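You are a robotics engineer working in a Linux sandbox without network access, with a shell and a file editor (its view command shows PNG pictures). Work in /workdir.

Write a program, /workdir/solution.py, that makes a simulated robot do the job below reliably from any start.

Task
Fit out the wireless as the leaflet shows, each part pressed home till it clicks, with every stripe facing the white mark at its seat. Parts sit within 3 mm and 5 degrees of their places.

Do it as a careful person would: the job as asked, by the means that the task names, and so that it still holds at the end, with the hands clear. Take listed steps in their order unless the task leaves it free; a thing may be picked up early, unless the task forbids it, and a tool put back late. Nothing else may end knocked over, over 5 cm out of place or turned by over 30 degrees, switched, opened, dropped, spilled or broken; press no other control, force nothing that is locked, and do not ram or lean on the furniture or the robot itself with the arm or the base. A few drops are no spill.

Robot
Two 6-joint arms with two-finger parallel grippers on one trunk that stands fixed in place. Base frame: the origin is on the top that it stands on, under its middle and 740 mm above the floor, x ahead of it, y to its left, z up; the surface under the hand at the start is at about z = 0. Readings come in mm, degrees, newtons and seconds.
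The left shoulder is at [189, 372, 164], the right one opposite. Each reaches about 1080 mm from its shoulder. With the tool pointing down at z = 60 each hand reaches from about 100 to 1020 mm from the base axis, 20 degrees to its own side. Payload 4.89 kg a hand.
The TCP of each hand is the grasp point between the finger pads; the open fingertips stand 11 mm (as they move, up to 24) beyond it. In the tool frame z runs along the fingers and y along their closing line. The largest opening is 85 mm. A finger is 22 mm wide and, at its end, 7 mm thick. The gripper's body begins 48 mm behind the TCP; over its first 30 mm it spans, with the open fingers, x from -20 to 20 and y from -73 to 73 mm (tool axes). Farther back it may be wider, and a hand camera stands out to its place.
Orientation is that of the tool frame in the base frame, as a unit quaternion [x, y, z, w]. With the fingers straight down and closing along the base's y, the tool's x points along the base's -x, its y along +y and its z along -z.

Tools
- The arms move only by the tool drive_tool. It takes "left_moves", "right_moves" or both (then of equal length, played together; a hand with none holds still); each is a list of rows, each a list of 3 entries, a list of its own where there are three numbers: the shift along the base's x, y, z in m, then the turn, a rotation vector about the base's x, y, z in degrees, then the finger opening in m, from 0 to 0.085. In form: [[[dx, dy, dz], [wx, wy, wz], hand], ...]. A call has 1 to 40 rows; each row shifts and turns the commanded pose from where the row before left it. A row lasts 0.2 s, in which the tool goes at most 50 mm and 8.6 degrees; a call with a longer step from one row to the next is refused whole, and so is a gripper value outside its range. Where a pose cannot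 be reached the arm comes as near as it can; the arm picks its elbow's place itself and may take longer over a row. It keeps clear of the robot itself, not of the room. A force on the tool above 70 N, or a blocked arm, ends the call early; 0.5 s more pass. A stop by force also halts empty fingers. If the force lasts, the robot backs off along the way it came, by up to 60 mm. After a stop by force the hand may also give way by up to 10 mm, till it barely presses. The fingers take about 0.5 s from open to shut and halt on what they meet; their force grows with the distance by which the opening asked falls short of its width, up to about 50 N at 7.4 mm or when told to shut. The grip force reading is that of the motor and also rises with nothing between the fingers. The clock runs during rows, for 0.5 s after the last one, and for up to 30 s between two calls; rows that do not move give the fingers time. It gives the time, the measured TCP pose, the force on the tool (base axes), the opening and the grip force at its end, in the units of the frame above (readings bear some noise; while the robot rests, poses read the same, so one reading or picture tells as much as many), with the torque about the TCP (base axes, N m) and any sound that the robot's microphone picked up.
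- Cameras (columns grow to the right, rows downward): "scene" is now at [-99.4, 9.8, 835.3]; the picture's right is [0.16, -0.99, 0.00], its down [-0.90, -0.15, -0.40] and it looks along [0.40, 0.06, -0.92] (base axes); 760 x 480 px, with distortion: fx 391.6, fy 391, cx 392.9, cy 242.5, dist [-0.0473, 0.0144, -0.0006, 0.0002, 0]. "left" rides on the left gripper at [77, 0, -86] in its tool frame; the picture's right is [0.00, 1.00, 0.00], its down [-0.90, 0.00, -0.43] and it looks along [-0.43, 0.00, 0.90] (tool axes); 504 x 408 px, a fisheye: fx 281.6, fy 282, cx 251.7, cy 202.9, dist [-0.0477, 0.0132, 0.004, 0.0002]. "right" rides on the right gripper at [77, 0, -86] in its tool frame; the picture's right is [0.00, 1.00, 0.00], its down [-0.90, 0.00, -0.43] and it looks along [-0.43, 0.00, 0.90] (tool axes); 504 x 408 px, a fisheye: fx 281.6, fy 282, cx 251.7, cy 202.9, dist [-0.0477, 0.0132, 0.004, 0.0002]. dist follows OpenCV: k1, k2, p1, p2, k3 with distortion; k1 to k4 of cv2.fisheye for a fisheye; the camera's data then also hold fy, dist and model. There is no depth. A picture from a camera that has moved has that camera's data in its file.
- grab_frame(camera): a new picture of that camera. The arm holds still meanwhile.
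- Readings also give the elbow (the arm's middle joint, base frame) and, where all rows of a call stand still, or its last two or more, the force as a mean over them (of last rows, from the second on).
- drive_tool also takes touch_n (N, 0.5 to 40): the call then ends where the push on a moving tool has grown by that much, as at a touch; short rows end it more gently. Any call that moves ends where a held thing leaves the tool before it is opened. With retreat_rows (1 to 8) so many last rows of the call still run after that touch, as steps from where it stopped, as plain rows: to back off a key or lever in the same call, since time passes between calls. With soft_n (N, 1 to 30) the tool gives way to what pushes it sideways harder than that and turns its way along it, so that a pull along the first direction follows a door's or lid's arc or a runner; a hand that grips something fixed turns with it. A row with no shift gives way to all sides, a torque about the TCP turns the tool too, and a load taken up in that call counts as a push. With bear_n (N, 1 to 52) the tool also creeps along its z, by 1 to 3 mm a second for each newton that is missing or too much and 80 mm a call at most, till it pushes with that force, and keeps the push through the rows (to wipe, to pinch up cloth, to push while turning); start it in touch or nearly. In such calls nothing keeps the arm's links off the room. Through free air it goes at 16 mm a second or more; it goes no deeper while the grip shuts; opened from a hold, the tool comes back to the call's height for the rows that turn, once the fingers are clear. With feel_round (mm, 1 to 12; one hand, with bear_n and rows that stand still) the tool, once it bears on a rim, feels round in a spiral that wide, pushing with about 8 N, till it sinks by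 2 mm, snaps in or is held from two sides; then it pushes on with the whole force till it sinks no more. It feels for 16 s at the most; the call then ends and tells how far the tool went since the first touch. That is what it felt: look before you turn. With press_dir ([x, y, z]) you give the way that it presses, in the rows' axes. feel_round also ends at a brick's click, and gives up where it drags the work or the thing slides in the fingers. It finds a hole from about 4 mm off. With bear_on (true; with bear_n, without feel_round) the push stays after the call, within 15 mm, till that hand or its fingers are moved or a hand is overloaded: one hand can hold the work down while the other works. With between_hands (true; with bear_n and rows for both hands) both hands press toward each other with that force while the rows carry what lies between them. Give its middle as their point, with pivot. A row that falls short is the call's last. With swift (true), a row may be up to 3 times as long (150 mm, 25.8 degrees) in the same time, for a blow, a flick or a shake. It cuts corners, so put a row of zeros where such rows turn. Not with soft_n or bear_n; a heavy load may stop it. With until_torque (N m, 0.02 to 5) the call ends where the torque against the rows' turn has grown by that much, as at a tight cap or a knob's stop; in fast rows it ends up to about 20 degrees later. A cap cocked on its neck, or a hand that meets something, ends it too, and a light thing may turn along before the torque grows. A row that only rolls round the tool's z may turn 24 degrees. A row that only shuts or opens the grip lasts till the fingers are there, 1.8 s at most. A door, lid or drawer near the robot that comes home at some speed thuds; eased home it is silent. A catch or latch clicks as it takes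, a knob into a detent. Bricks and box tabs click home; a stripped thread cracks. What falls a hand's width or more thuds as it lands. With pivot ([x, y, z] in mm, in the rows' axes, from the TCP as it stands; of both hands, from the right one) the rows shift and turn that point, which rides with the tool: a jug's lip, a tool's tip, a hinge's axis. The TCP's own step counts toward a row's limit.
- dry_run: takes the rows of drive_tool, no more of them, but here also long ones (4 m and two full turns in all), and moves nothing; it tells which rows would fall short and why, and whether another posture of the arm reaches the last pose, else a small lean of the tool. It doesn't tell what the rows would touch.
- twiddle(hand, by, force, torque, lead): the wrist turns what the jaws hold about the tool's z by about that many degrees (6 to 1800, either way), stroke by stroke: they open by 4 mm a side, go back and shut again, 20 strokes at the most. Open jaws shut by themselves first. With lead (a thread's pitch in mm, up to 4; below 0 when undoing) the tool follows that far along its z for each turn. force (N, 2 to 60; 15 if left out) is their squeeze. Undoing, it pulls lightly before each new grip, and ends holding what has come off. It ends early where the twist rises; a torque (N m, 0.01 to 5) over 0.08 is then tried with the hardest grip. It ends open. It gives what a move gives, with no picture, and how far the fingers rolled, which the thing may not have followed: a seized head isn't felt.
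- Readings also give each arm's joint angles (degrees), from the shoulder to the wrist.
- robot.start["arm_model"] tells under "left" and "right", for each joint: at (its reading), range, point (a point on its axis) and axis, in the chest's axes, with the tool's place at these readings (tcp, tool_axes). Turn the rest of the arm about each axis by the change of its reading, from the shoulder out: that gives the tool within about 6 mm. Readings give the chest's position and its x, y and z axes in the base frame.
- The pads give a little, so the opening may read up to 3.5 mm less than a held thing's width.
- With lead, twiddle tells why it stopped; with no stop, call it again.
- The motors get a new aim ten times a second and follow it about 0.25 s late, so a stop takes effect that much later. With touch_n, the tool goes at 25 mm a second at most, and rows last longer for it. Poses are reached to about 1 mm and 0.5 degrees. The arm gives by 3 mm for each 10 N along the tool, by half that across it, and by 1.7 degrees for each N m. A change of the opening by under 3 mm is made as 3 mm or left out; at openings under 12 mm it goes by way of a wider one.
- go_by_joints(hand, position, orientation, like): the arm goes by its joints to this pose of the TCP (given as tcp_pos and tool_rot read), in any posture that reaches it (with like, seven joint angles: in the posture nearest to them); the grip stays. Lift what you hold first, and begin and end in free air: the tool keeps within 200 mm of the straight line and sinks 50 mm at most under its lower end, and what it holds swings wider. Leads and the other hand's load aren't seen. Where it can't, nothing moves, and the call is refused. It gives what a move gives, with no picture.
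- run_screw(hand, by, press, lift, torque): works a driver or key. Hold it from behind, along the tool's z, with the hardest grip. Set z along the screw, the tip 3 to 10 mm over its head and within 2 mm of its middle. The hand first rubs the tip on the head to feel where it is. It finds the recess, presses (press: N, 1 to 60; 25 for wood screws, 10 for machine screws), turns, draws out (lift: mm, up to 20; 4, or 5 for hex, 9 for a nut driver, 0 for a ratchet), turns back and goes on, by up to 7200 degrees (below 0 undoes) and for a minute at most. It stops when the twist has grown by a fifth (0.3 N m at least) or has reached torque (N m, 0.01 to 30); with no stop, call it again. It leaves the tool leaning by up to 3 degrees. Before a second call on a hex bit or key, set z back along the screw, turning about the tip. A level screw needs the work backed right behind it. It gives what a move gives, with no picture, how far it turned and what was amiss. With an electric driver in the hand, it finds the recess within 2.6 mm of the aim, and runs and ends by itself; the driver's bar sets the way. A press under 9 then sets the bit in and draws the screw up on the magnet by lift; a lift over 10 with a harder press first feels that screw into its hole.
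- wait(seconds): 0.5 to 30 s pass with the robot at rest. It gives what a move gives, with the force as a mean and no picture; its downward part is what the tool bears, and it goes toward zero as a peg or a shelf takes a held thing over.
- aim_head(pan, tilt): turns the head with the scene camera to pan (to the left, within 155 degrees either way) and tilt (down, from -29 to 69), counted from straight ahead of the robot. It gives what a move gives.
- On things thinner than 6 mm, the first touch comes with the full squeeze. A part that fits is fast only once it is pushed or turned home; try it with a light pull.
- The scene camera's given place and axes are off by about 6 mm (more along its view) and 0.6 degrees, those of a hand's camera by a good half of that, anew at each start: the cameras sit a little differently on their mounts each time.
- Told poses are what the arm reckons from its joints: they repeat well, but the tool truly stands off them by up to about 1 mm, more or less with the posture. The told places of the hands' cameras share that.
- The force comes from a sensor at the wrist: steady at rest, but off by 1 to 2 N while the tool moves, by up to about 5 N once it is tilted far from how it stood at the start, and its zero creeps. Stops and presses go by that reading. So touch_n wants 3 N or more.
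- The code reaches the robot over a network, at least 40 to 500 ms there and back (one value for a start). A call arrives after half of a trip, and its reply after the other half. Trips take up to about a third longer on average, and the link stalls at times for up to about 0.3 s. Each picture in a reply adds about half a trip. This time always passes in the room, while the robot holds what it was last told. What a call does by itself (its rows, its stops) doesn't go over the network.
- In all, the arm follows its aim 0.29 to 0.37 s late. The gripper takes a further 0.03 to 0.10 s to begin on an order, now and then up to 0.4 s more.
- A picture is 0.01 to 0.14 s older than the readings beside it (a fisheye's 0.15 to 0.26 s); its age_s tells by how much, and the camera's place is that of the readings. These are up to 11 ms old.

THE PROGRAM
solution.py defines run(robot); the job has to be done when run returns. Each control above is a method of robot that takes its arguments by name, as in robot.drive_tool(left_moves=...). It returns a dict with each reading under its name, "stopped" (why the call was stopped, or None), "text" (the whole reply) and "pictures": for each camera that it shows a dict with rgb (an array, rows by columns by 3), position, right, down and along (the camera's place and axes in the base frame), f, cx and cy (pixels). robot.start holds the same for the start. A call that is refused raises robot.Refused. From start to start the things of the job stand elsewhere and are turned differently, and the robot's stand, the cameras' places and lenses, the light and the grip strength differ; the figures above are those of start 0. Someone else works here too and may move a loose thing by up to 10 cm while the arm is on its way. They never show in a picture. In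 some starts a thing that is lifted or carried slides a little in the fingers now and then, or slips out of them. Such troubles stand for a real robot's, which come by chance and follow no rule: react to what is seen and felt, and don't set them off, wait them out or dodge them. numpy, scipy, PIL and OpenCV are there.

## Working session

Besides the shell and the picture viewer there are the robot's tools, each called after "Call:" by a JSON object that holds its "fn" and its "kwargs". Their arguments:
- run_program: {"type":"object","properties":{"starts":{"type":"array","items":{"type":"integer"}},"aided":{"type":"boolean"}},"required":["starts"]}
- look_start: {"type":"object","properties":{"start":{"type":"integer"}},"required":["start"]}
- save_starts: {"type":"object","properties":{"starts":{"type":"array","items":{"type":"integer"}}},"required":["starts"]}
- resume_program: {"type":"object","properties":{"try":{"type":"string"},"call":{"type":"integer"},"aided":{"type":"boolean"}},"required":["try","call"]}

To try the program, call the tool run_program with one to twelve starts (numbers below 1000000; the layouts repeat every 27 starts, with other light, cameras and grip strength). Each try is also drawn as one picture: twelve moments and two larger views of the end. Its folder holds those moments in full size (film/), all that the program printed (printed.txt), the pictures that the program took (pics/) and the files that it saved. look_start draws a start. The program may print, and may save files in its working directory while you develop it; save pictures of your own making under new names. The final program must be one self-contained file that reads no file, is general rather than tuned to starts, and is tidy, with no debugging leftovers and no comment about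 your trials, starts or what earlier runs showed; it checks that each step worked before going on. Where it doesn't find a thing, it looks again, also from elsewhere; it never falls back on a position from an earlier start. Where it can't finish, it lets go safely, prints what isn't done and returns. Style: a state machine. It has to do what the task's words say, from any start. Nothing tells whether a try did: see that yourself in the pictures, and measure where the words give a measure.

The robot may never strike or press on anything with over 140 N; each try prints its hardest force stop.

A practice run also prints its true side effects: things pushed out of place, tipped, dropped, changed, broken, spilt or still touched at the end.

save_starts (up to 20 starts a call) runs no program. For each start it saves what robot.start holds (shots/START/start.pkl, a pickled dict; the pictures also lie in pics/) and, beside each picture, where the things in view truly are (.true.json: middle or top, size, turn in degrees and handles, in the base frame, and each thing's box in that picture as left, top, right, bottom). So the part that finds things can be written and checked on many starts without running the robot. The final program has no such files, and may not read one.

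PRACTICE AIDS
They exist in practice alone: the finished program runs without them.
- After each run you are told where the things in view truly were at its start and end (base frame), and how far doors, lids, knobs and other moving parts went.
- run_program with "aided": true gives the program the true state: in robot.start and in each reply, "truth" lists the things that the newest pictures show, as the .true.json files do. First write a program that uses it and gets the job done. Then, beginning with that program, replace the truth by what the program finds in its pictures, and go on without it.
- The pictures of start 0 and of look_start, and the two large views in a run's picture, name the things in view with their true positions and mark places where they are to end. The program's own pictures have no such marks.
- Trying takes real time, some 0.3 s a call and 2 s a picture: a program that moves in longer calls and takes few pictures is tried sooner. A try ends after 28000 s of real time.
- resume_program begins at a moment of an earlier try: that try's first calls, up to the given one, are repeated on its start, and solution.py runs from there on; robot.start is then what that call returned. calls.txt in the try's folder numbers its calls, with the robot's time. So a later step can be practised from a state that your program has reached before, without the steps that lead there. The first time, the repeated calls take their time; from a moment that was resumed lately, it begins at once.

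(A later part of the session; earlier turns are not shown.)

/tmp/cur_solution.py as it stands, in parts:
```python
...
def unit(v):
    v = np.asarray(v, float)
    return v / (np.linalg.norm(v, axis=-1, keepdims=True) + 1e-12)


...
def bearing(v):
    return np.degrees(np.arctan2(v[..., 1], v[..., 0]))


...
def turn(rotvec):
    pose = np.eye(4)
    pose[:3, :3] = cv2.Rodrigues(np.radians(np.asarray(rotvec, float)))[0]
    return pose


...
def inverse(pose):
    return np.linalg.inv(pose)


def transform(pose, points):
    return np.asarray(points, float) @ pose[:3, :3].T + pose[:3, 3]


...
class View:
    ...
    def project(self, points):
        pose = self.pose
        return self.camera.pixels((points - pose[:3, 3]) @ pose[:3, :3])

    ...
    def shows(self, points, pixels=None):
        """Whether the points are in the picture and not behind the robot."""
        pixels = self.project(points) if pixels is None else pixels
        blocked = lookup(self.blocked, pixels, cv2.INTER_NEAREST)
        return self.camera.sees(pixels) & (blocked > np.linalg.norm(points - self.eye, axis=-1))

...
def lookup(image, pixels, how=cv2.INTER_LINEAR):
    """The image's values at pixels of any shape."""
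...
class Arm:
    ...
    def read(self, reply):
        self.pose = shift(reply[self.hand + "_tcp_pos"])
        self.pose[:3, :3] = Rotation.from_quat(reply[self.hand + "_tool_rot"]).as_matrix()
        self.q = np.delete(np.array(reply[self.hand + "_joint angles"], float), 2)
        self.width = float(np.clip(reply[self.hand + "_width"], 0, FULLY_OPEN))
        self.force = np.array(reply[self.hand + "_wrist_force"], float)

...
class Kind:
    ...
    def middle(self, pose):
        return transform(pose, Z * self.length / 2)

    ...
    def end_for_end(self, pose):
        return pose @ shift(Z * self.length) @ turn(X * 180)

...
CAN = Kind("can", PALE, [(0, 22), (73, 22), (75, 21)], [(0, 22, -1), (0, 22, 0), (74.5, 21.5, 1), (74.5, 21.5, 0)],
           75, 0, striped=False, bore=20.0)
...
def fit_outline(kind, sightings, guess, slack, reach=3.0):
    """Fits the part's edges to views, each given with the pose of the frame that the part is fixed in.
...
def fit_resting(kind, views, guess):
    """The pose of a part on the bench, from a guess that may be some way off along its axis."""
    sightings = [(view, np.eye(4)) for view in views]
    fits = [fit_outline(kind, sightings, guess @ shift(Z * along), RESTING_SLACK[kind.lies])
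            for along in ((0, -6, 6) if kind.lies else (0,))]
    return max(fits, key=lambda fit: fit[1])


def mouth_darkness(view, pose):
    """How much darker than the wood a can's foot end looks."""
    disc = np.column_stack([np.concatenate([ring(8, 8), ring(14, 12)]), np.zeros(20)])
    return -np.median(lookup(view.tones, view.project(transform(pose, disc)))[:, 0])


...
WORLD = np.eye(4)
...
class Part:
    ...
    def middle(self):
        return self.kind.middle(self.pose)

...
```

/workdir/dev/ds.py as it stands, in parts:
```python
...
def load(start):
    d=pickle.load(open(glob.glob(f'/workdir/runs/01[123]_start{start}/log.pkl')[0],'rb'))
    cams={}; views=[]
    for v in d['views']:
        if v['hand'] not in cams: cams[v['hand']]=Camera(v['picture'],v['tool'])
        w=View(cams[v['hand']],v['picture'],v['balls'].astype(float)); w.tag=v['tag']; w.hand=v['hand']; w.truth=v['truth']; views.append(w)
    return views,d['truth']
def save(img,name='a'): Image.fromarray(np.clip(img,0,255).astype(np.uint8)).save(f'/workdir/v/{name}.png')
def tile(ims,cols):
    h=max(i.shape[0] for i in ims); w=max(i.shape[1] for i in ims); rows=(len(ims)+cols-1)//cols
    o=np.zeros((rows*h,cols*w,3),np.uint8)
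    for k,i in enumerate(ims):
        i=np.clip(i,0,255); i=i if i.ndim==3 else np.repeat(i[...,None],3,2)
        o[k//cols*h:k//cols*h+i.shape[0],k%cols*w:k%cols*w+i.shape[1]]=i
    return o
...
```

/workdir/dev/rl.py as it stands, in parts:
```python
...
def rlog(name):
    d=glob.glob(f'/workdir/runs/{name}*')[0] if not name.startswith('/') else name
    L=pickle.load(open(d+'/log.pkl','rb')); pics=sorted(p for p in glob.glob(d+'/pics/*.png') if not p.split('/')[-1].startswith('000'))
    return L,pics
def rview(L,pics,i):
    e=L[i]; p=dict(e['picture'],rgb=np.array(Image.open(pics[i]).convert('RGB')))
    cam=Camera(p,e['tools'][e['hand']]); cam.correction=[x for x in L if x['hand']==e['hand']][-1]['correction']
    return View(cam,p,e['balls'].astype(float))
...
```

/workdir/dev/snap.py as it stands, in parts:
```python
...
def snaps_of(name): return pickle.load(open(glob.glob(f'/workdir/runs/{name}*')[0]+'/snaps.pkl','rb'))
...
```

```bash
cd /workdir && cat src/l_hands.py && grep -n "" runs/028_start73/trace.txt | sed -n '225,252p' | cut -c1-200 && grep -c "" runs/028_start73/trace.txt
```

```text
# ---------------------------------------------------------------- holding a part

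PADS = 14.0  # how far beyond the TCP the pads hold a part
SHOWN_ROLLS = np.array([-120.0, 0.0, 120.0])
SIDE_ANGLES = np.arange(-80.0, 81.0)


@dataclass
class Hold:
    """A part in a hand, with its pose in the tool's frame."""
    arm: Arm
    kind: Kind
    pose: np.ndarray
    width: float
    from_top: bool
    stripe_known: bool = False
    just_found: bool = False  # whether it has been looked at from all round since it last gave trouble

    @property
    def place(self):
        return self.arm.pose @ self.pose

    def swung(self):
        """The poses that the part may have taken by swinging between the pads and sliding in them."""
        held_at = transform(inverse(self.pose), Z * PADS)[2]
        turns = np.array([turn(Y * angle) for angle in range(-90, 91, 10)]) @ shift(-self.pose[:3, 3]) @ self.pose
        return np.concatenate([shift(Z * depth) @ turns @ shift(-Z * (held_at + slide))
                               for depth in (PADS, PADS + 8) for slide in (-16, -8, 0, 8, 16)])

    def put(self, pose):
        self.pose, self.arm.load = pose, self.kind.balls(pose)

    def refit(self, views, slack, shifts=()):
        """Corrects the pose by views of the held part, trying it shifted too. Returns how plainly they show it."""
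        guesses = [self.pose] + [self.pose @ shift(by) for by in shifts]
        score, pose = best_fit(self.kind, [(view, self.arm.pose) for view in views], guesses, slack)
        print('  refit', round(score, 2))  # DEV
        if score > FAINTLY:
            self.put(pose)
        return score


def take(body, arm, kind, grip, from_top):
    """Shuts the hand on a part. Returns the hold, or None if the fingers don't stand at its width."""
    body.set_opening(arm, 0)
    if abs(arm.width - grip.width + 1) > 4:
        return None
    pose = inverse(grip.tool)
    pose[1, 3] = 0
    arm.load = kind.balls(pose)
    return Hold(arm, kind, pose, arm.width, from_top)


def let_go(body, arm, spare):
    arm.load = NO_BALLS
    body.set_opening(arm, arm.width + spare)


def pass_on(body, hold, grips, to_top):
    """Passes the part to the other hand, which takes it with one of the grips. Returns the new hold."""
    giver, taker, kind = hold.arm, hold.arm.other, hold.kind
    for place, grip in itertools.islice(plan_pass(giver, body.bench, hold.pose, grips, taker if to_top else giver), 5):
        try:
            body.set_opening(taker, grip.opening)
            body.travel(giver, place @ inverse(hold.pose))
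            body.travel(taker, place @ grip.tool @ shift(-Z * APPROACH), rest=3, keep_other=True)
            break
        except NoWay:
            continue
    else:
        raise NoWay("the hands can't meet")
    trusted, hold.just_found = hold.just_found, False
    if hold.refit([body.look(giver), body.look(taker)], (3, 3, 4, 4, 4)) < PLAINLY and not trusted:
        raise Shifted(f"the {kind.name} is not plainly seen in the hand")
    goal = hold.place @ grip.tool
    body.glide(taker, goal @ shift(-Z * 50), rest=0)
    if body.feel(taker, goal, 7):
        body.glide(taker, goal @ shift(-Z * APPROACH))
        raise Shifted("the hands touched")
    body.settle(taker, goal)
    new = take(body, taker, kind, grip, to_top)
    if new is None:
        body.set_opening(taker, grip.opening)
        body.glide(taker, goal @ shift(-Z * APPROACH))
        raise Shifted(f"the other hand did not get the {kind.name}")
    new.stripe_known = hold.stripe_known
    let_go(body, giver, 22)
    return new


def side_sights(bench, place):
    """Lines of sight across a pose's z to its origin, with a cost for those that have no plain wood behind it."""
    target = place[:3, 3]
    sights = np.concatenate([leaning(lean, range(0, 360, 24)) for lean in (12, 28, 44, 60)])
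    across = np.abs(angle_between(sights, place[:3, 2]) - 90)
    sights, across = sights[across < 28], across[across < 28]
    behind = np.stack([target + sights * ((z - target[2]) / sights[:, 2:]) for z in (0, 50)], 1)
    clutter = solid_gap(np.insert(behind, 3, 0, 2), bench.solids()[1:] + TRUNK, 50.0)
    return sights, 12 * across + 8 * (50 - np.maximum(clutter, 0))


def present(body, arm, beyond, distances):
    """Brings a hand to where it can be rolled all round, and the other camera to look at the point so far beyond it.

    Returns the rolls at which to look, the nearest first.
    """
    bench, solids = body.bench, body.bench.solids()
    tools, costs = meeting_poses(bench, arm)
    tools = np.concatenate([[arm.pose], tools[::6] @ frame(Z * (beyond + 35), -Z)])
    q, costs, rolls = arm.reach(tools), np.append(-1000.0, costs[::6]), np.arange(-150, 151, 30)

    def rolled(posture):
        return np.column_stack([np.tile(posture[:5], (len(rolls), 1)), rolls])

    def test(batch):
        return np.array([arm.fits(rolled(q[i]), solids, 15).all() for i in batch])

    for i in itertools.islice(in_order(costs + arm.travel_cost(q), test, 200), 6):
        hand, turns = hand_balls(arm.width), tool_poses(arm.hand, rolled(q[i]))
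        outer = np.concatenate([hand[-12:], hand[:-12:5]])
        swept = np.concatenate([arm.balls(q[i:i + 1], hand)[0], *place_balls(turns, outer)])
        held = np.concatenate(place_balls(turns, arm.load))
        target = tools[i] @ shift(Z * beyond)
        sights, extras = side_sights(bench, target)
        if not len(sights):
            continue
        goals = first(4, body.viewpoints([arm.other], target[:3, 3], distances, sights, extras, swept, held))
        try:
            if goals and i > 0:
                body.travel(arm, tools[i])
            body.travel_to_any(goals, keep_other=True)
            return SHOWN_ROLLS[::-1] if arm.roll > 0 else SHOWN_ROLLS
        except NoWay:
            continue
    raise NoWay("the other camera can't get a look at the part")


def find_in_hand(body, hold):
    """Finds the pose of a part that may have swung between the pads, by views from all round."""
    arm, kind, guesses, sightings = hold.arm, hold.kind, hold.swung(), []
    balls = kind.balls(hold.pose)
    arm.load = np.array([[0, 0, PADS, np.max(np.linalg.norm(balls[:, :3] - Z * PADS, axis=1) + balls[:, 3])]])
    try:
        for roll in present(body, arm, PADS + 20, [220, 260]):
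            body.roll(arm, roll)
            sightings.append((body.look(arm.other), arm.pose))
        score, pose = best_fit(kind, sightings, [hold.pose, *guesses], (4, 4, 6, 6, 6))
        print('  found', round(score, 2), round(angle_between(pose[:3, 2], hold.pose[:3, 2])))  # DEV
        if score < FAINTLY:
            raise Trouble(f"the {kind.name} is not seen in the hand")
        hold.pose, hold.just_found = pose, True
    finally:
        arm.load = kind.balls(hold.pose) if len(arm.load) else NO_BALLS


@dataclass
class Sighting:
    """A held part as one view shows it: its pose and the eye in the tool's frame, and the shades round its base."""
    pose: np.ndarray
    eye: np.ndarray
    facing: float
    shades: np.ndarray


def sight_held(body, hold, roll):
    body.roll(hold.arm, roll)
    view, tool = body.look(hold.arm.other), hold.arm.pose
    guesses = [hold.pose @ shift(Z * along) for along in (0, -4, 4)]
    score, pose = best_fit(hold.kind, [(view, tool)], guesses, (3, 3, 3, 3, 3))
    print('  sight', round(score, 2))  # DEV
    if score < FAINTLY:
        raise Shifted(f"the {hold.kind.name} is not where it should be in the hand")
    facing = bearing(transform(inverse(tool @ pose), view.eye))
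    shades = shade_round(view, tool @ pose, facing + SIDE_ANGLES)
    return Sighting(pose, transform(inverse(tool), view.eye), facing, shades)


def agreed_pose(kind, sightings):
    """The pose that sightings from all round agree on.

    Each tells only where the axis lies across its line of sight, and all share an error of the other arm.
    """
    ends = []
    for height in (0.0, kind.hold):
        points = np.array([transform(each.pose, Z * height) for each in sightings])
        across = unit(np.cross(Z, np.array([each.eye for each in sightings]) - points))[:, :2]
        rows, seen = np.column_stack([across, np.ones(len(points))]), np.sum(across * points[:, :2], 1)
        ends.append(np.array([*np.linalg.lstsq(rows, seen, rcond=None)[0][:2], np.median(points[:, 2])]))
    return frame(ends[0], ends[1] - ends[0], sightings[0].pose[:3, 0])


def measure(body, hold):
    """Finds how a part sits in the grip on its top, and where its stripe is, while the hand rolls it round."""
    arm, kind = hold.arm, hold.kind
    rolls = present(body, arm, kind.hold - foot_height(kind) - 12, [150, 180])
    sightings = [sight_held(body, hold, roll) for roll in rolls]
    hold.pose = agreed_pose(kind, sightings)
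    if kind.striped:
        gloss = np.median([each.shades for each in sightings], 0)
        stripes = [stripe_in(each.shades - gloss) for each in sightings]
        best = int(np.argmax([contrast for _, contrast in stripes]))
        dull = 60 + np.argmin(np.convolve(gloss, np.ones(25), "same")[60:101] + 0.02 * np.abs(np.arange(-20, 21)))
        roll = np.clip(wrap(rolls[best] + stripes[best][0] - dull), -168, 168)
        sightings.append(sight_held(body, hold, roll))
        expected = stripes[best][0] - wrap(roll - rolls[best])
        begin = int(np.clip(expected - 28, 0, len(SIDE_ANGLES) - 57))
        index, contrast = stripe_in(sightings[-1].shades[begin:begin + 57])
        index += begin
        print('stripes', np.round(stripes, 2).tolist(), 'expected', round(expected, 1), 'seen', round(index, 1), round(contrast, 2))  # DEV
        if contrast < 0.3 or abs(index - expected) > 12:
            raise Trouble(f"the {kind.name}'s stripe was not made out")
        pose = agreed_pose(kind, sightings)
        stripe = sightings[-1].pose[:3, :3] @ heading(sightings[-1].facing + SIDE_ANGLES[0] + index)
        hold.pose, hold.stripe_known = frame(pose[:3, 3], pose[:3, 2], np.cross(pose[:3, 2], stripe)), True
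    arm.load = kind.balls(hold.pose)
225:stripes [[51.32, 1.26], [97.5, 0.23], [82.85, 0.42]] expected 99.3 seen 97.7 1.1
226:[904s cpu48 #104] come_over_seat 
227:[910s cpu49 #105] lower 
228:touch at 19.3 [0.5 0.2 0.6] 
229:touch at 19.3 [ 0.4 -0.2  0.2] 
230:[922s cpu49 #106] feel_round 
231:   TEXT stopped in row 3 (right hand): it sank and bears again, or is held from two sides; the commanded pose is now the measured one ["right joints allow a turn about the tool's z of: [340.0, 0.0
232:felt 6.8 [ 2.8 -0.5] 
233:[928s cpu49 #106] align 
234:[930s cpu49 #106] centre_key 
235:   TEXT None ["right joints allow a turn about the tool's z of: [330.0, -10.0]"]
236:   TEXT stopped in row 16 (right hand): the torque grew by the amount asked; the commanded pose is now the measured one ["right joints allow a turn about the tool's z of: [330.0, -10.0]", 'stopped
237:key -14.5 [-0.2 -0.2 -0.1]
238:keymid 1.2
239:[938s cpu49 #106] press 
240:  push -1.2 [-1.2 -0.2  6.4] 
241:  push -1.4 [-4.  -0.4 17.7] 
242:  push -2.4 [-7.9  1.  27.7] snap
243:[947s cpu49 #106] inspect 
244:inspect orange coil 0.68 [0.3 0.  1.1] 0.7
245:   TRUTH [ 0. -0.  0.] yaw 0.0 tilt 0
246:[955s cpu50 #107] plan_ahead 
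247:[955s cpu50 #107] next_step can
248:[955s cpu50 #107] approach 
249:[966s cpu51 #109] grasp 
250:  refit 0.81
251:[976s cpu51 #110] pass_to_top 
252:  refit 0.81
494
```

```bash
cd /workdir && cat dev/show.py dev/rl.py dev/snap.py dev/harness.py
```

```text
"""show.py RUN i j k ... : the looks with the believed hold / part drawn"""
_a=__import__('sys').argv[1:]
exec(open('/workdir/dev/rl.py').read())
L,pics=rlog(_a[0]); ims=[]; half=int(__import__('os').environ.get('HALF',0))
for i in map(int,_a[1:]):
    e=L[i]; v=rview(L,pics,i); k=KN.get(e['step']); W=None
    if e['hold']: W=e['tools'][e['hold'][0]]@e['hold'][2]
    elif e['part'] is not None: W=e['part']
    im=cv2.resize(v.rgb,None,fx=2,fy=2,interpolation=cv2.INTER_CUBIC)
    if W is not None:
        try: im=draw(v,k,W,2,im=im)
        except Exception as x: print(x)
        t=truth_of(e,k,k.middle(W))
        print(i,e['state'],e['hand'],'believed',np.round(k.middle(W)),np.round(W[:3,2],2),'true',t and (t['centre'],t['yaw'],t['tilt']))
    if half and W is not None: im=crop(im,v,k.middle(W),half,2)
    else: im=cv2.resize(im,None,fx=.5,fy=.5,interpolation=cv2.INTER_AREA)
    ims.append(label(im[::-1,::-1],f"{i} {e['state']} {e['hand']}"))
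save(tile(ims,min(3,len(ims))))
"""run-log tools: exec(open('dev/rl.py').read())"""
exec(open('/workdir/dev/ds.py').read())
np.set_printoptions(suppress=True,linewidth=200,precision=2)
KN={k.name:k for k in (RED,GOLD,GREY,BLUE,CLEAR,GREEN,ORANGE,CAN,DIAL,KNOB)}
def rlog(name):
    d=glob.glob(f'/workdir/runs/{name}*')[0] if not name.startswith('/') else name
    L=pickle.load(open(d+'/log.pkl','rb')); pics=sorted(p for p in glob.glob(d+'/pics/*.png') if not p.split('/')[-1].startswith('000'))
    return L,pics
def rview(L,pics,i):
    e=L[i]; p=dict(e['picture'],rgb=np.array(Image.open(pics[i]).convert('RGB')))
    cam=Camera(p,e['tools'][e['hand']]); cam.correction=[x for x in L if x['hand']==e['hand']][-1]['correction']
    return View(cam,p,e['balls'].astype(float))
def tname(k): return {'can':'screening can','dial':'tuning dial','knob':'fluted knob'}.get(k.name,k.name)
def truth_of(e,kind,near):
    ts=[t for t in e['truth'] or [] if t['name']==tname(kind)]
    return min(ts,key=lambda t:np.linalg.norm(np.array(t['centre'])-near)) if ts else None
def draw(view,kind,pose,z=2,col=(0,255,0),im=None,half=110):
    im=cv2.resize(view.rgb,None,fx=z,fy=z,interpolation=cv2.INTER_CUBIC) if im is None else im
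    pts,_=kind.edges(transform(inverse(pose),view.eye))
    for p in view.project(transform(pose,pts)): cv2.circle(im,tuple(int(v) for v in np.round((p+.5)*z-.5)),1 if z>2 else 0,col,-1)
    return im
def crop(im,view,point,half,z):
    c=(view.project(np.array(point,float))*z).astype(int); h=half*z
    im=np.pad(im,((h,h),(h,h),(0,0))); c=np.clip(c,0,np.array(im.shape[1::-1])-2*h); return im[c[1]:c[1]+2*h,c[0]:c[0]+2*h]
"""snapshot tools: bench_of(snap)"""
__name__='x'
exec(open('/workdir/dev/rl.py').read())
def snaps_of(name): return pickle.load(open(glob.glob(f'/workdir/runs/{name}*')[0]+'/snaps.pkl','rb'))
def bench_of(s):
    b=Bench(); b.unexplored=[]; b.case=s['case']; b.right,b.left,b.back=s['room']; b.edges=s.get('edges',(b.right,b.left))
    b.fixtures={t:p for t,p in zip((LEAFLET,COFFER,*RACKS),s['fixtures']) if p is not None}
    b.parts=[Part(KN[n],p,seat,m) for n,p,seat,m in s['parts']]
    return b

# ================= development harness (not part of the final program)
import pickle, time, resource, os
_look = Body.look
LOG, SNAPS = [], []
TRUTH = {}
def _state(): return getattr(Job, 'now', '')
def look(self, arm):
    reply = self.robot.grab_frame(camera=arm.hand); picture = reply["pictures"][arm.hand]
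    balls = np.concatenate([each.balls(tool=hand_balls(each.width))[0] for each in self.arms])
    job = Job.me; hold = job.hold
    LOG.append(dict(hand=arm.hand, state=_state(), step=job.step and job.step.kind.name, picture={k: v for k, v in picture.items() if k != 'rgb'}, balls=balls.astype(np.float32),
                    tools={a.hand: a.pose.copy() for a in self.arms}, correction=arm.camera.correction.copy(), truth=reply.get('truth'), case=job.bench.case,
                    hold=hold and (hold.arm.hand, hold.kind.name, hold.pose.copy()), part=job.part and job.part.pose))
    Job.truth = reply.get('truth') or []
    view = View(arm.camera, picture, balls); view.n = len(LOG) - 1
    return view
Body.look = look
_rows = Body.run_rows
def run_rows(self, arm, steps, rest=2, **o):
    real = self.robot.drive_tool
    def drive(**k):
        r = real(**k); Job.t = r['time']
        if r.get('heard') and 'snap' not in str(r['heard']): print('   HEARD', r['heard'], r['time'])
        if r['stopped'] and not {'touch_n', 'bear_n', 'until_torque'} & set(k): print('   STOP', r['stopped'][:160], r['time'])
        if 'short' in r['text']:
            print('   SHORT', [l for l in r['text'].splitlines() if 'short' in l][0][:300], np.round(r['left_joint angles']), np.round(r['right_joint angles']), r['left_tcp_pos'], r['right_tcp_pos'])
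        if 'feel_round' in k or 'until_torque' in k: print('   TEXT', r['stopped'], [l for l in r['text'].splitlines() if not l.startswith(('left_', 'right_', 'chest', 'head', 'time'))])
        return r
    class R: drive_tool = staticmethod(drive)
    keep, self.robot = self.robot, R
    try: return _rows(self, arm, steps, rest, **o)
    finally: self.robot = keep
Body.run_rows = run_rows
def _wrap(name):
    f = getattr(Job, name)
    def g(self):
        Job.now = name
        if name == 'next_step' or VERBOSE: print(f'[{getattr(Job, "t", 0):.0f}s cpu{time.process_time():.0f} #{len(LOG)}] {name}', (self.to_do[0].kind.name if self.to_do else '') if name == 'next_step' else '')
        if name == 'recover':
            b = self.bench
            SNAPS.append(dict(n=len(LOG), case=b.case, room=(b.right, b.left, b.back), edges=b.edges, fixtures=[b.fixtures.get(t) for t in (LEAFLET, COFFER, *RACKS)],
                              parts=[(p.kind.name, p.pose, p.seat, p.mouth_known) for p in b.parts], part=self.part and b.parts.index(self.part), why=str(self.trouble),
                              arms=[(a.pose, a.q, a.width, a.opening, a.load, list(a.shunned), a.caution, a.stop) for a in self.body.arms],
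                              hold=self.hold and (self.hold.arm.hand, self.hold.pose, self.hold.width, self.hold.from_top)))
        out = f(self)
        if name == 'inspect' or (name == 'come_over_seat' and VERBOSE):
            ts = [t for t in Job.truth if self.step.kind.name.split()[0] in t['name'] and 'tilt' in t and 'rack' not in t['name']]
            cs = [t for t in Job.truth if 'case' in t['name']]
            if ts and cs and name == 'inspect':
                C = upright([*cs[0]['centre'][:2], 0], cs[0]['yaw']); t = min(ts, key=lambda t: np.linalg.norm(transform(inverse(C), t['centre'])[:2] - self.step.foot[:2]))
                print('   TRUTH', np.round(transform(inverse(C), t['centre']) - self.step.foot - Z * self.step.kind.length / 2, 1), 'yaw', wrap(t['yaw'] - cs[0]['yaw']), 'tilt', t['tilt'])
        return out
    g.__name__ = name
    setattr(Job, name, g)
VERBOSE = True
for _n in ('start survey plan_ahead next_step search approach grasp find_in_hand pass_to_top pass_back measure lay_down come_over_seat lower feel_round align centre_key turn_dial press tamp inspect recover finish').split(): _wrap(_n)
def run(robot):
    import sys, builtins
    np.set_printoptions(suppress=True, linewidth=200)
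    out = open('trace.txt', 'w', buffering=1); real = builtins.print
    def pr(*a, **k):
        real(*a, **k, file=out)
        if str(a[0]).startswith('Not done'): real(str(a[0])[:110])
    globals()['print'] = pr
    Job.me = job = Job(robot)
    ST = int(os.getcwd().split('start')[-1]) if 'start' in os.getcwd() else -1; print('cwd', os.getcwd())
    if os.path.exists('/workdir/dev/force.py'): exec(open('/workdir/dev/force.py').read(), globals() | locals())
    elif ONLY: job.to_do = [STEPS[i] for i in ONLY]
    try: job.run()
    finally:
        pickle.dump(LOG, open('log.pkl', 'wb')); pickle.dump(SNAPS, open('snaps.pkl', 'wb'))
        real('end', getattr(Job, 't', 0), 'cpu', round(time.process_time()), 'MB', resource.getrusage(0).ru_maxrss // 1024)
```

```bash
mkdir -p /tmp/t && cd /workdir && cat src/f_sight.py && cat > /tmp/t/mouth1.py <<'E'
__name__='x'
exec(open('/workdir/dev/rl.py').read())
import re,os
out=[]
for d in sorted(glob.glob('/workdir/runs/02[1-8]_start*')):
    if not os.path.exists(d+'/log.pkl'): continue
    try: L,pics=rlog(d)
    except Exception as x: print(d,x); continue
    if len(pics)<len(L): print('few pics',d,len(pics),len(L)); continue
    for i,e in enumerate(L):
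        if e['step']!='can': continue
        if e['hold']: W=e['tools'][e['hold'][0]]@e['hold'][2]
        elif e['part'] is not None: W=e['part']
        else: continue
        if e['state'] not in ('approach','grasp','pass_to_top','pass_back','come_over_seat','lower'): continue
        out.append((d,i,e['state'],e['hand'],e['hold'] and e['hold'][0]))
print(len(out)); pickle.dump(out,open('/tmp/t/mouth_idx.pkl','wb'))
import collections; print(collections.Counter((o[2],o[3]==o[4]) for o in out))
E
python3 /tmp/t/mouth1.py
```

```text
# ---------------------------------------------------------------- finding things by their colours

COLOURS = {  # tones relative to the wood, and how far they spread
    "wood": ([0.0, 0.0, 0.0], [0.25, 0.026, 0.045]),
    "rack": ([0.0, 0.075, 0.03], [0.2, 0.03, 0.05]),
    "cream": ([0.08, -0.09, 0.04], [0.16, 0.025, 0.04]),
    "black": ([-1.2, -0.1, 0.21], [0.35, 0.07, 0.08]),
    "grey": ([-0.25, -0.15, 0.27], [0.25, 0.045, 0.05]),
    "glass": ([-0.03, -0.09, 0.16], [0.18, 0.04, 0.05]),
    "white": ([0.35, -0.15, 0.26], [0.22, 0.045, 0.06]),
    "red": ([-0.7, 0.72, 0.17], [0.3, 0.17, 0.08]),
    "gold": ([-0.33, 0.05, -0.34], [0.28, 0.05, 0.1]),
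    "green": ([-0.76, -0.68, -0.21], [0.3, 0.18, 0.1]),
    "orange": ([-0.55, 0.42, -0.35], [0.3, 0.08, 0.11]),
    "blue": ([-0.7, -0.4, 0.73], [0.3, 0.13, 0.13]),
    "brown": ([-0.8, 0.27, -0.01], [0.3, 0.08, 0.09])}

PALE, DARK, WOODEN = "grey white glass", "brown black", "wood rack cream"


def colour_shares(tones):
    """How likely each colour is, given the tones."""
    odds = {}
    for name, (mean, spread) in COLOURS.items():
        off = np.square((tones - np.float32(mean)) / np.float32(spread)) @ np.ones(3, np.float32)
        odds[name] = np.float32(np.prod(spread) ** -0.5) / (1 + off / 6) ** 5
    total = sum(odds.values()) + 0.01
    return {name: value / total for name, value in odds.items()}


def patch(x_range, y_range, step=4.0):
    """Points (x, y) that cover a rectangle."""
    xs, ys = (np.linspace(a, b, int(abs(b - a) / step) + 1) for a, b in (x_range, y_range))
    return grid(xs, ys).reshape(-1, 3)[:, :2]


def ring(radius, count=16, centre=(0, 0)):
    return heading(np.arange(count) * 360 / count)[:, :2] * radius + centre


def border(half_x, half_y, step=12.0):
    return np.concatenate([patch((-half_x, half_x), (y, y), step) for y in (-half_y, half_y)]
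                          + [patch((x, x), (-half_y, half_y), step) for x in (-half_x, half_x)])


class Map:
    """The colours that the views show on a level plane, seen from above."""

    def __init__(self, views, height, area, step, hiding=()):
        self.origin, self.step = np.array([area[0], area[2]], float), step
        self.cells = grid(np.arange(area[0], area[1], step), np.arange(area[2], area[3], step), height)
        total, weights = np.zeros(self.cells.shape, np.float32), np.zeros(self.cells.shape[:2], np.float32)
        for view in views:
            distance = np.linalg.norm(self.cells - view.eye, axis=2)
            near = distance < 2.0 * (view.eye[2] - height)
            points = self.cells[near]
            if len(points):
                pixels = view.project(points)
                seen = view.shows(points, pixels)
                for solid in hiding:
                    seen &= ~solid.hides(view.eye, points)
                weight = seen * ((view.eye[2] - height) / distance[near]) ** 8 * (400 / distance[near]) ** 5
                weight *= np.where(lookup(view.rgb, pixels)[:, 0] > 250, 0.1, 1.0)
                total[near] += lookup(view.tones, pixels) * weight[:, None]
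                weights[near] += weight
        self.seen = np.pad(weights[1:-1, 1:-1] > 0, 1)
        self.tones = total / (weights[..., None] + 1e-12)
        self.shares = {name: share * self.seen for name, share in colour_shares(self.tones).items()}

    def layer(self, colours):
        return sum(self.shares[name] for name in colours.split())

    def scores(self, pattern, places):
        """How well a pattern (points, colours, weight) fits at each of the places (x, y, yaw)."""
        along = heading(places[:, 2]).astype(np.float32)[:, None, :2] / self.step
        centres = ((places[:, None, :2] - self.origin) / self.step).astype(np.float32)
        score = 0.0
        for points, colours, weight in pattern:
            points = points.astype(np.float32)
            pixels = centres + along * points[:, :1] + along[..., ::-1] * np.float32([-1, 1]) * points[:, 1:]
            score = score + weight * lookup(self.layer(colours), pixels).mean(1)
        return score

    def best(self, pattern, spacing, yaws, but=()):
        """The score and the place (x, y, yaw) where the pattern fits best; its origin has its first colour."""
        stride = max(1, round(spacing / self.step))
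        likely = cv2.blur(self.layer(pattern[0][1]), (2 * stride + 1,) * 2)[::stride, ::stride].ravel()
        centres = self.cells[::stride, ::stride, :2].reshape(-1, 2)
        for place in but:
            likely[np.linalg.norm(centres - place[:2], axis=1) < 45] = 0
        centres = centres[np.argsort(-likely)[:min(4000, max(1, np.sum(likely > 0.2)))]]
        places = np.concatenate([np.repeat(centres, len(yaws), 0), np.tile(yaws, len(centres))[:, None]], 1)
        sparse = [(points[np.linspace(0, len(points) - 1, 11).astype(int)], *rest) for points, *rest in pattern]
        for stage, count in ((sparse, 1500), (pattern, 8)):
            places = places[np.argsort(-self.scores(stage, places))[:count]]
        steps = np.array(list(itertools.product((-1, 0, 1), repeat=3))) * [spacing, spacing, np.ptp(yaws[:2])]
        for scale in (0.6, 0.6, 0.4, 0.25, 0.12):
            trials = places[:, None] + scale * steps
            scores = self.scores(pattern, trials.reshape(-1, 3)).reshape(len(places), -1)
            places = trials[np.arange(len(places)), scores.argmax(1)]
        return scores.max(), places[scores.max(1).argmax()]

    def erase(self, solids, margin=0.0):
        """Blanks the cells in the solids."""
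        for solid in solids:
            extent = np.abs(solid.pose[:3, :3]) @ solid.half + margin
            corners = solid.pose[:2, 3] + np.outer([-1, 1], extent[:2])
            low, high = np.maximum(corners - self.origin, 0) / self.step
            window = np.s_[int(low[1]):int(high[1]) + 2, int(low[0]):int(high[0]) + 2]
            inside = solid.distance(self.cells[window]) < margin
            for share in self.shares.values():
                share[window][inside] = 0
811
Counter({('approach', False): 267, ('grasp', True): 120, ('come_over_seat', True): 105, ('lower', True): 105, ('pass_to_top', True): 103, ('pass_to_top', False): 103, ('pass_back', True): 4, ('pass_back', False): 4})
```

```bash
cd /workdir && cat > /tmp/t/mouth2.py <<'E'
__name__='x'
exec(open('/workdir/dev/rl.py').read())
idx=pickle.load(open('/tmp/t/mouth_idx.pkl','rb'))
by={}
for o in idx: by.setdefault(o[0],[]).append(o)
rows=[]
for d,os_ in by.items():
    L,pics=rlog(d)
    for _,i,state,hand,holder in os_:
        e=L[i]
        if state=='approach':
            # pose as proven: the part pose at the last approach look before the next grasp
            j=i
            while j+1<len(L) and L[j+1]['state']=='approach' and L[j+1]['step']=='can': j+=1
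            if j+1>=len(L) or L[j+1]['state']!='grasp' or L[j]['part'] is None or e['part'] is None: continue
            W=L[j]['part']
            if np.linalg.norm(CAN.middle(W)-CAN.middle(e['part']))>15: continue
            v=rview(L,pics,i); W,share=fit_resting(CAN,[v],W)
        elif state in('grasp','pass_to_top','come_over_seat'):
            v=rview(L,pics,i); W=e['tools'][e['hold'][0]]@e['hold'][2]
            W,share=fit_outline(CAN,[(v,WORLD)],W,(2,2,3,3,3))
        else: continue
        flipped = d.endswith('028_start73') and i>=118
        if flipped: W=CAN.end_for_end(W)
        for name,end in (('open',W),('closed',CAN.end_for_end(W))):
            c=-unit(v.eye-end[:3,3])@end[:3,2]
            if c<0.2: continue
            # rectified picture of the end
            g=np.stack(np.meshgrid(np.linspace(-28,28,57),np.linspace(-28,28,57)),-1)
            u=transform(inverse(end),v.eye); F=end@turn(Z*bearing(u))
            pts=transform(F,np.insert(g.reshape(-1,2),2,0,1)); px=v.project(pts)
            rows.append(dict(run=d.split('/')[-1],i=i,state=state,own=hand==holder,end=name,cos=c,dist=np.linalg.norm(v.eye-end[:3,3]),share=share,
                 rgb=lookup(v.rgb,px).reshape(57,57,3),tones=lookup(v.tones,px).reshape(57,57,3),shown=v.shows(pts,px).reshape(57,57),dark=mouth_darkness(v,end)))
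pickle.dump(rows,open('/tmp/t/mouth_rows.pkl','wb')); print(len(rows))
E
time python3 /tmp/t/mouth2.py && cat > /tmp/t/mouth3.py <<'E'
__name__='x'
exec(open('/workdir/dev/rl.py').read())
rows=pickle.load(open('/tmp/t/mouth_rows.pkl','rb'))
import collections; print(collections.Counter((r['state'],r['own'],r['end']) for r in rows))
sel=[r for r in rows if r['state']=='approach' and r['cos']>0.33]
sel.sort(key=lambda r:(r['end'],r['dark']))
ims=[]
for r in sel:
    im=cv2.resize(np.uint8(r['rgb']),None,fx=1.6,fy=1.6); cv2.putText(im,f"{r['end'][0]}{r['dark']:.2f} {r['cos']:.1f}",(1,10),0,0.36,(0,255,0)); ims.append(im)
save(tile(ims,16)); print(len(ims))
print([(r['run'],r['i'],round(float(r['dark']),2),round(r['cos'],2)) for r in sel if r['end']=='open'][:8])
E
python3 /tmp/t/mouth3.py
```

```text
626
Counter({('approach', False, 'open'): 149, ('grasp', True, 'open'): 102, ('pass_to_top', False, 'closed'): 99, ('come_over_seat', True, 'closed'): 94, ('pass_to_top', True, 'open'): 86, ('approach', False, 'closed'): 72, ('come_over_seat', True, 'open'): 11, ('pass_to_top', True, 'closed'): 6, ('pass_to_top', False, 'open'): 4, ('grasp', True, 'closed'): 3})
143
[('023_start47', 115, 0.49, np.float64(0.34)), ('024_start20', 29, 0.52, np.float64(0.57)), ('021_start32', 109, 0.54, np.float64(0.33)), ('023_start45', 113, 0.56, np.float64(0.33)), ('027_start68', 123, 0.61, np.float64(0.34)), ('025_start57', 60, 0.68, np.float64(0.34)), ('022_start42', 97, 0.68, np.float64(0.35)), ('028_start74', 105, 0.69, np.float64(0.57))]
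real	0m39.677s
user	0m37.046s
sys	0m2.404s
```

View /workdir/v/a.png

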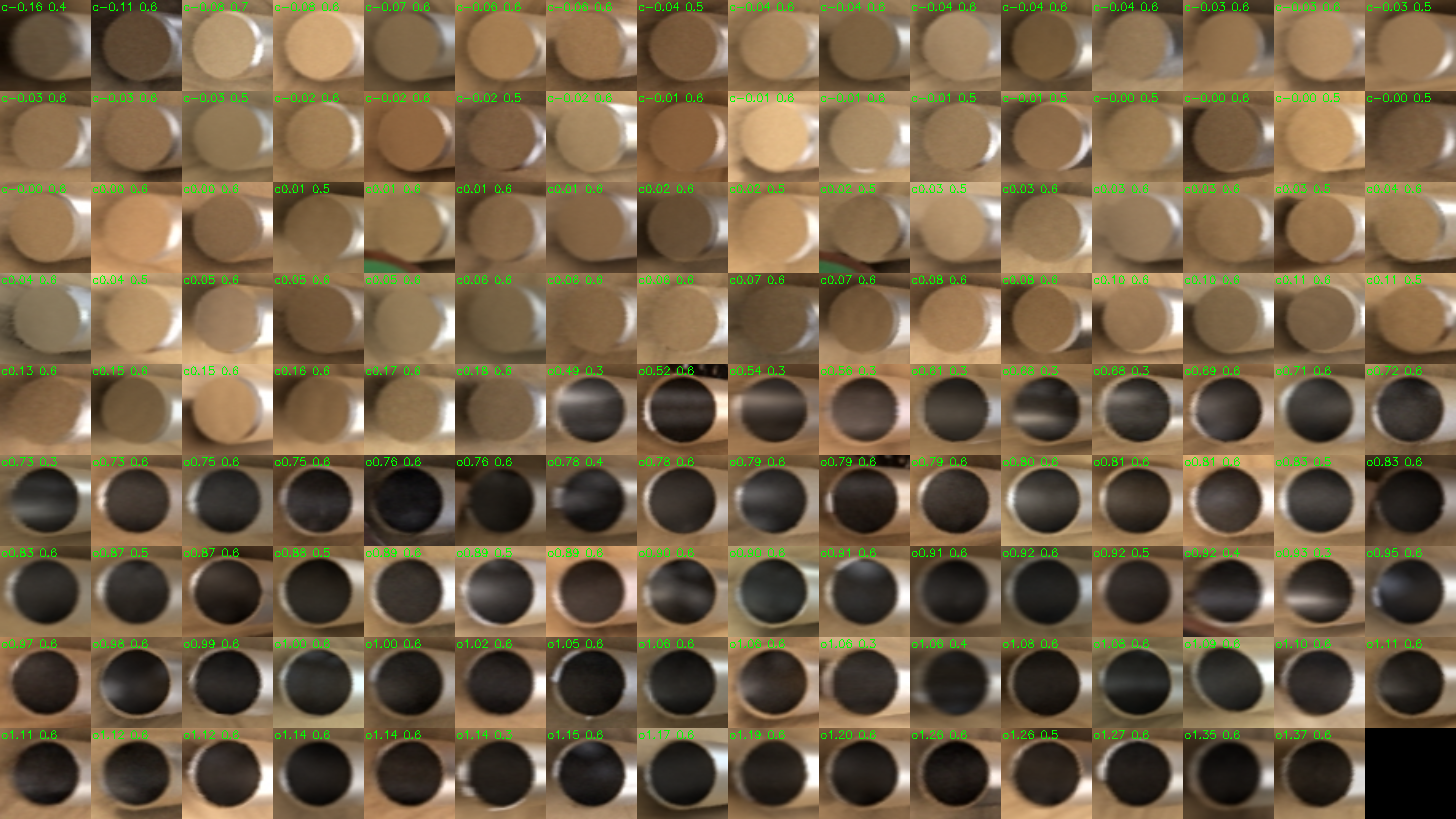

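```bash
cd /workdir && cat src/d_camera.py | sed -n 60,130p; cat > /tmp/t/mouth4.py <<'E'
exec(open('/workdir/dev/snap.py').read())
rows=pickle.load(open('/tmp/t/mouth_rows.pkl','rb'))
for r in rows:
    if r['run']=='028_start73': print(r['i'],r['state'],r['own'],r['end'],round(r['cos'],2),round(float(r['dark']),2),round(r['share'],2))
L,pics=rlog('028_start73'); s=snaps_of('028_start73')
v=rview(L,pics,118); P=L[118]['part']; print(P, L[119]['part'])
for end in (P,CAN.end_for_end(P),L[119]['part'],CAN.end_for_end(L[119]['part'])): print(end[:3,3],-unit(v.eye-end[:3,3])@end[:3,2],mouth_darkness(v,end))
E
python3 /tmp/t/mouth4.py
```

```text
    @property
    def pose(self):
        return self.told @ self.camera.correction

    @property
    def eye(self):
        return self.pose[:3, 3]

    def project(self, points):
        pose = self.pose
        return self.camera.pixels((points - pose[:3, 3]) @ pose[:3, :3])

    def shadow(self, balls):
        depth = np.full(self.camera.shape, 5000, np.uint16)
        offset = balls[:, :3] - self.eye
        distance, pixels = np.linalg.norm(offset, axis=1), self.project(balls[:, :3])
        for i in np.argsort(balls[:, 3] - distance):
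            if distance[i] > balls[i, 3] + 10 and offset[i] @ self.pose[:3, 2] > 0:
                size = self.camera.focal[0] * np.arcsin((balls[i, 3] + 1.5) / distance[i]) * 1.05 + 1
                cv2.circle(depth, pixels[i].round().astype(int).tolist(), int(size), int(distance[i]), -1)
        return depth

    def shows(self, points, pixels=None):
        """Whether the points are in the picture and not behind the robot."""
        pixels = self.project(points) if pixels is None else pixels
        blocked = lookup(self.blocked, pixels, cv2.INTER_NEAREST)
        return self.camera.sees(pixels) & (blocked > np.linalg.norm(points - self.eye, axis=-1))

    @cached_property
    def grey(self):
        return np.log(self.rgb.mean(2, dtype=np.float32) + 20)

    @cached_property
    def colours(self):
        """Brightness, redness and blueness of each pixel, smoothed for finding edges."""
        return cv2.GaussianBlur(self.rgb @ np.float32([[0.25, 1, 0], [0.25, -1, -1], [0.25, 0, 1]]), (0, 0), 0.7)

    @cached_property
    def tones(self):
        """Log brightness, redness and blueness of each pixel, less those of the bench's wood near it."""
        tones = np.log(self.rgb + np.float32(6)) @ np.float32([[1 / 3, 1, 0], [1 / 3, -1, -1], [1 / 3, 0, 1]])
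        bench = grid(np.arange(0, 680, 20), np.arange(-600, 600, 20))
        samples = lookup(tones, self.project(bench))[self.shows(bench)]
        samples = samples[np.all(np.abs(samples - WOOD_TONES) < [1.0, 0.14, 0.12], 1)]
        usual = np.median(samples, 0) if len(samples) > 10 else WOOD_TONES
        wood, small = usual, cv2.resize(tones, None, fx=0.25, fy=0.25, interpolation=cv2.INTER_AREA)
        for limits, blur in (([1.0, 0.08, 0.11], 16), ([0.9, 0.055, 0.09], 9), ([0.8, 0.045, 0.08], 5)):
            mask = np.all(np.abs(small - wood) < limits, 2, keepdims=True).astype(np.float32)
            sums = cv2.GaussianBlur(np.concatenate([small * mask, mask], 2), (0, 0), blur)
            wood = (sums[..., :3] + 0.03 * wood) / (sums[..., 3:] + 0.03)
        glare = (self.rgb[..., :1] > 250) & (tones[..., 2:] < usual[2] + 0.1)  # wood too bright to tell its tones
        return (tones - cv2.resize(wood.astype(np.float32), tones.shape[1::-1])) * np.where(glare, np.float32(0.3), 1)

    def layer(self, colours):
        """How likely each pixel is to have one of the colours."""
        if colours not in self.layers:
            shares = colour_shares(self.tones)
            self.layers[colours] = sum(shares[name] for name in colours.split())
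        return self.layers[colours]


WOOD_TONES = np.array([4.95, 0.2, -0.32])


def lookup(image, pixels, how=cv2.INTER_LINEAR):
    """The image's values at pixels of any shape."""
    count = pixels.size // 2
    rows = np.zeros((count // 512 + 1, 512, 2), np.float32)
    rows.reshape(-1, 2)[:count] = pixels.reshape(-1, 2)
    values = cv2.remap(image, rows, None, how, borderMode=cv2.BORDER_REPLICATE)
    return values.reshape((-1,) + image.shape[2:])[:count].reshape(pixels.shape[:-1] + image.shape[2:])
107 approach False open 0.56 1.15 0.84
108 approach False open 0.31 0.8 0.7
109 grasp True open 0.55 1.39 0.79
110 pass_to_top True open 0.55 1.01 0.73
111 pass_to_top False closed 0.89 -0.78 0.95
115 come_over_seat True closed 0.75 -0.04 0.99
118 approach False open 0.32 0.39 0.93
120 grasp True open 0.2 0.4 0.69
121 pass_to_top True open 0.22 0.75 0.96
122 pass_to_top False open 0.89 0.03 0.98
126 come_over_seat True open 0.75 0.75 0.91
131 come_over_seat True open 0.73 0.84 0.83
136 come_over_seat True open 0.77 0.87 0.83
140 pass_to_top True closed 0.51 -0.03 0.67
141 pass_to_top False open 0.88 0.32 0.94
145 come_over_seat True open 0.78 0.89 0.77
150 come_over_seat True open 0.78 0.91 0.91
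155 come_over_seat True open 0.79 0.32 0.8
159 pass_to_top True closed 0.51 -0.0 0.74
160 pass_to_top False open 0.89 0.6 0.78
164 come_over_seat True open 0.75 0.8 0.89
169 come_over_seat True open 0.73 0.8 0.83
174 come_over_seat True open 0.74 0.82 0.78
178 pass_to_top True closed 0.53 0.02 0.73
179 pass_to_top False open 0.89 0.39 0.9
183 come_over_seat True open 0.75 0.77 0.71
188 come_over_seat True open 0.76 0.73 0.85
[[  0.01  -0.15   0.99 438.28]
 [ -0.    -0.99  -0.15 -46.64]
 [  1.    -0.    -0.01  20.61]
 [  0.     0.     0.     1.  ]] [[  0.01  -0.16   0.99 435.48]
 [ -0.    -0.99  -0.16 -48.73]
 [  1.    -0.    -0.01  20.24]
 [  0.     0.     0.     1.  ]]
[438.28 -46.64  20.61] -0.5559536202132075 -1.1908803
[512.41 -58.03  20.17] 0.3228256537163013 0.1853976
[435.48 -48.73  20.24] -0.5525811647389605 -1.1622822
[509.5  -60.79  19.18] 0.3206742624560239 0.38937095
```

```bash
cd /workdir && cat > /tmp/t/mouth5.py <<'E'
__name__='x'
exec(open('/workdir/dev/rl.py').read())
rows=pickle.load(open('/tmp/t/mouth_rows.pkl','rb'))
g=np.stack(np.meshgrid(np.linspace(-28,28,57),np.linspace(-28,28,57)),-1); R=np.linalg.norm(g,axis=2)
for r in rows:
    gr=np.log(r['rgb'].astype(float).mean(2)+20); r['sp']=np.ptp(np.percentile(gr[R<16],[10,90])); r['vis']=r['shown'][R<16].mean()
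ims=[]
for key in (('pass_to_top',False),('come_over_seat',True),('grasp',True)):
  for end in ('closed','open'):
    sel=[r for r in rows if (r['state'],r['own'])==key and r['end']==end and r['cos']>0.3]
    if not sel: continue
    sel.sort(key=lambda r:r['sp'])
    print(key,end,len(sel),'dark',np.percentile([r['dark'] for r in sel],[0,5,50,95,100]),'spread',np.percentile([r['sp'] for r in sel],[0,5,50,95,100]),'cos',np.percentile([r['cos'] for r in sel],[0,50,100]),'vis',np.percentile([r['vis'] for r in sel],[0,50,100]))
    pick=sel if len(sel)<=32 else sel[:8]+sel[len(sel)//2-4:len(sel)//2+4]+sel[-16:]
    for r in pick:
        im=cv2.resize(np.uint8(r['rgb']),None,fx=1.6,fy=1.6); cv2.putText(im,f"{r['end'][0]}{r['dark']:.2f} {r['sp']:.2f}",(1,10),0,0.36,(0,255,0)); ims.append(im)
    while len(ims)%16: ims.append(np.zeros_like(ims[0]))
for end in ('closed','open'):
    sel=[r for r in rows if r['state']=='approach' and r['end']==end and r['cos']>0.28]
    print('approach',end,len(sel),'dark',np.percentile([r['dark'] for r in sel],[0,5,50,95,100]),'spread',np.percentile([r['sp'] for r in sel],[0,5,50,95,100]))
save(tile(ims,16))
E
python3 /tmp/t/mouth5.py
```

```text
('pass_to_top', False) closed 99 dark [-0.97 -0.77 -0.35 -0.02  0.17] spread [0.   0.01 0.03 0.26 0.61] cos [0.87 0.9  0.93] vis [1. 1. 1.]
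('pass_to_top', False) open 4 dark [0.03 0.08 0.36 0.57 0.6 ] spread [0.27 0.28 0.33 0.45 0.46] cos [0.88 0.89 0.89] vis [1. 1. 1.]
('come_over_seat', True) closed 94 dark [-1.04 -0.81 -0.26  0.11  0.28] spread [0.   0.01 0.14 0.32 0.62] cos [0.69 0.76 0.8 ] vis [1. 1. 1.]
('come_over_seat', True) open 11 dark [0.32 0.53 0.8  0.9  0.91] spread [0.31 0.32 0.42 0.62 0.7 ] cos [0.73 0.75 0.79] vis [1. 1. 1.]
('grasp', True) closed 1 dark [0.07 0.07 0.07 0.07 0.07] spread [0.1 0.1 0.1 0.1 0.1] cos [0.33 0.33 0.33] vis [1. 1. 1.]
('grasp', True) open 90 dark [-0.02  0.69  1.21  1.71  1.8 ] spread [0.04 0.25 0.47 0.73 1.11] cos [0.32 0.53 0.75] vis [1. 1. 1.]
approach closed 71 dark [-0.16 -0.07  0.01  0.15  0.18] spread [0.04 0.04 0.08 0.12 0.14]
approach open 143 dark [-0.05  0.46  0.84  1.17  1.37] spread [0.1  0.2  0.43 0.8  1.07]
```

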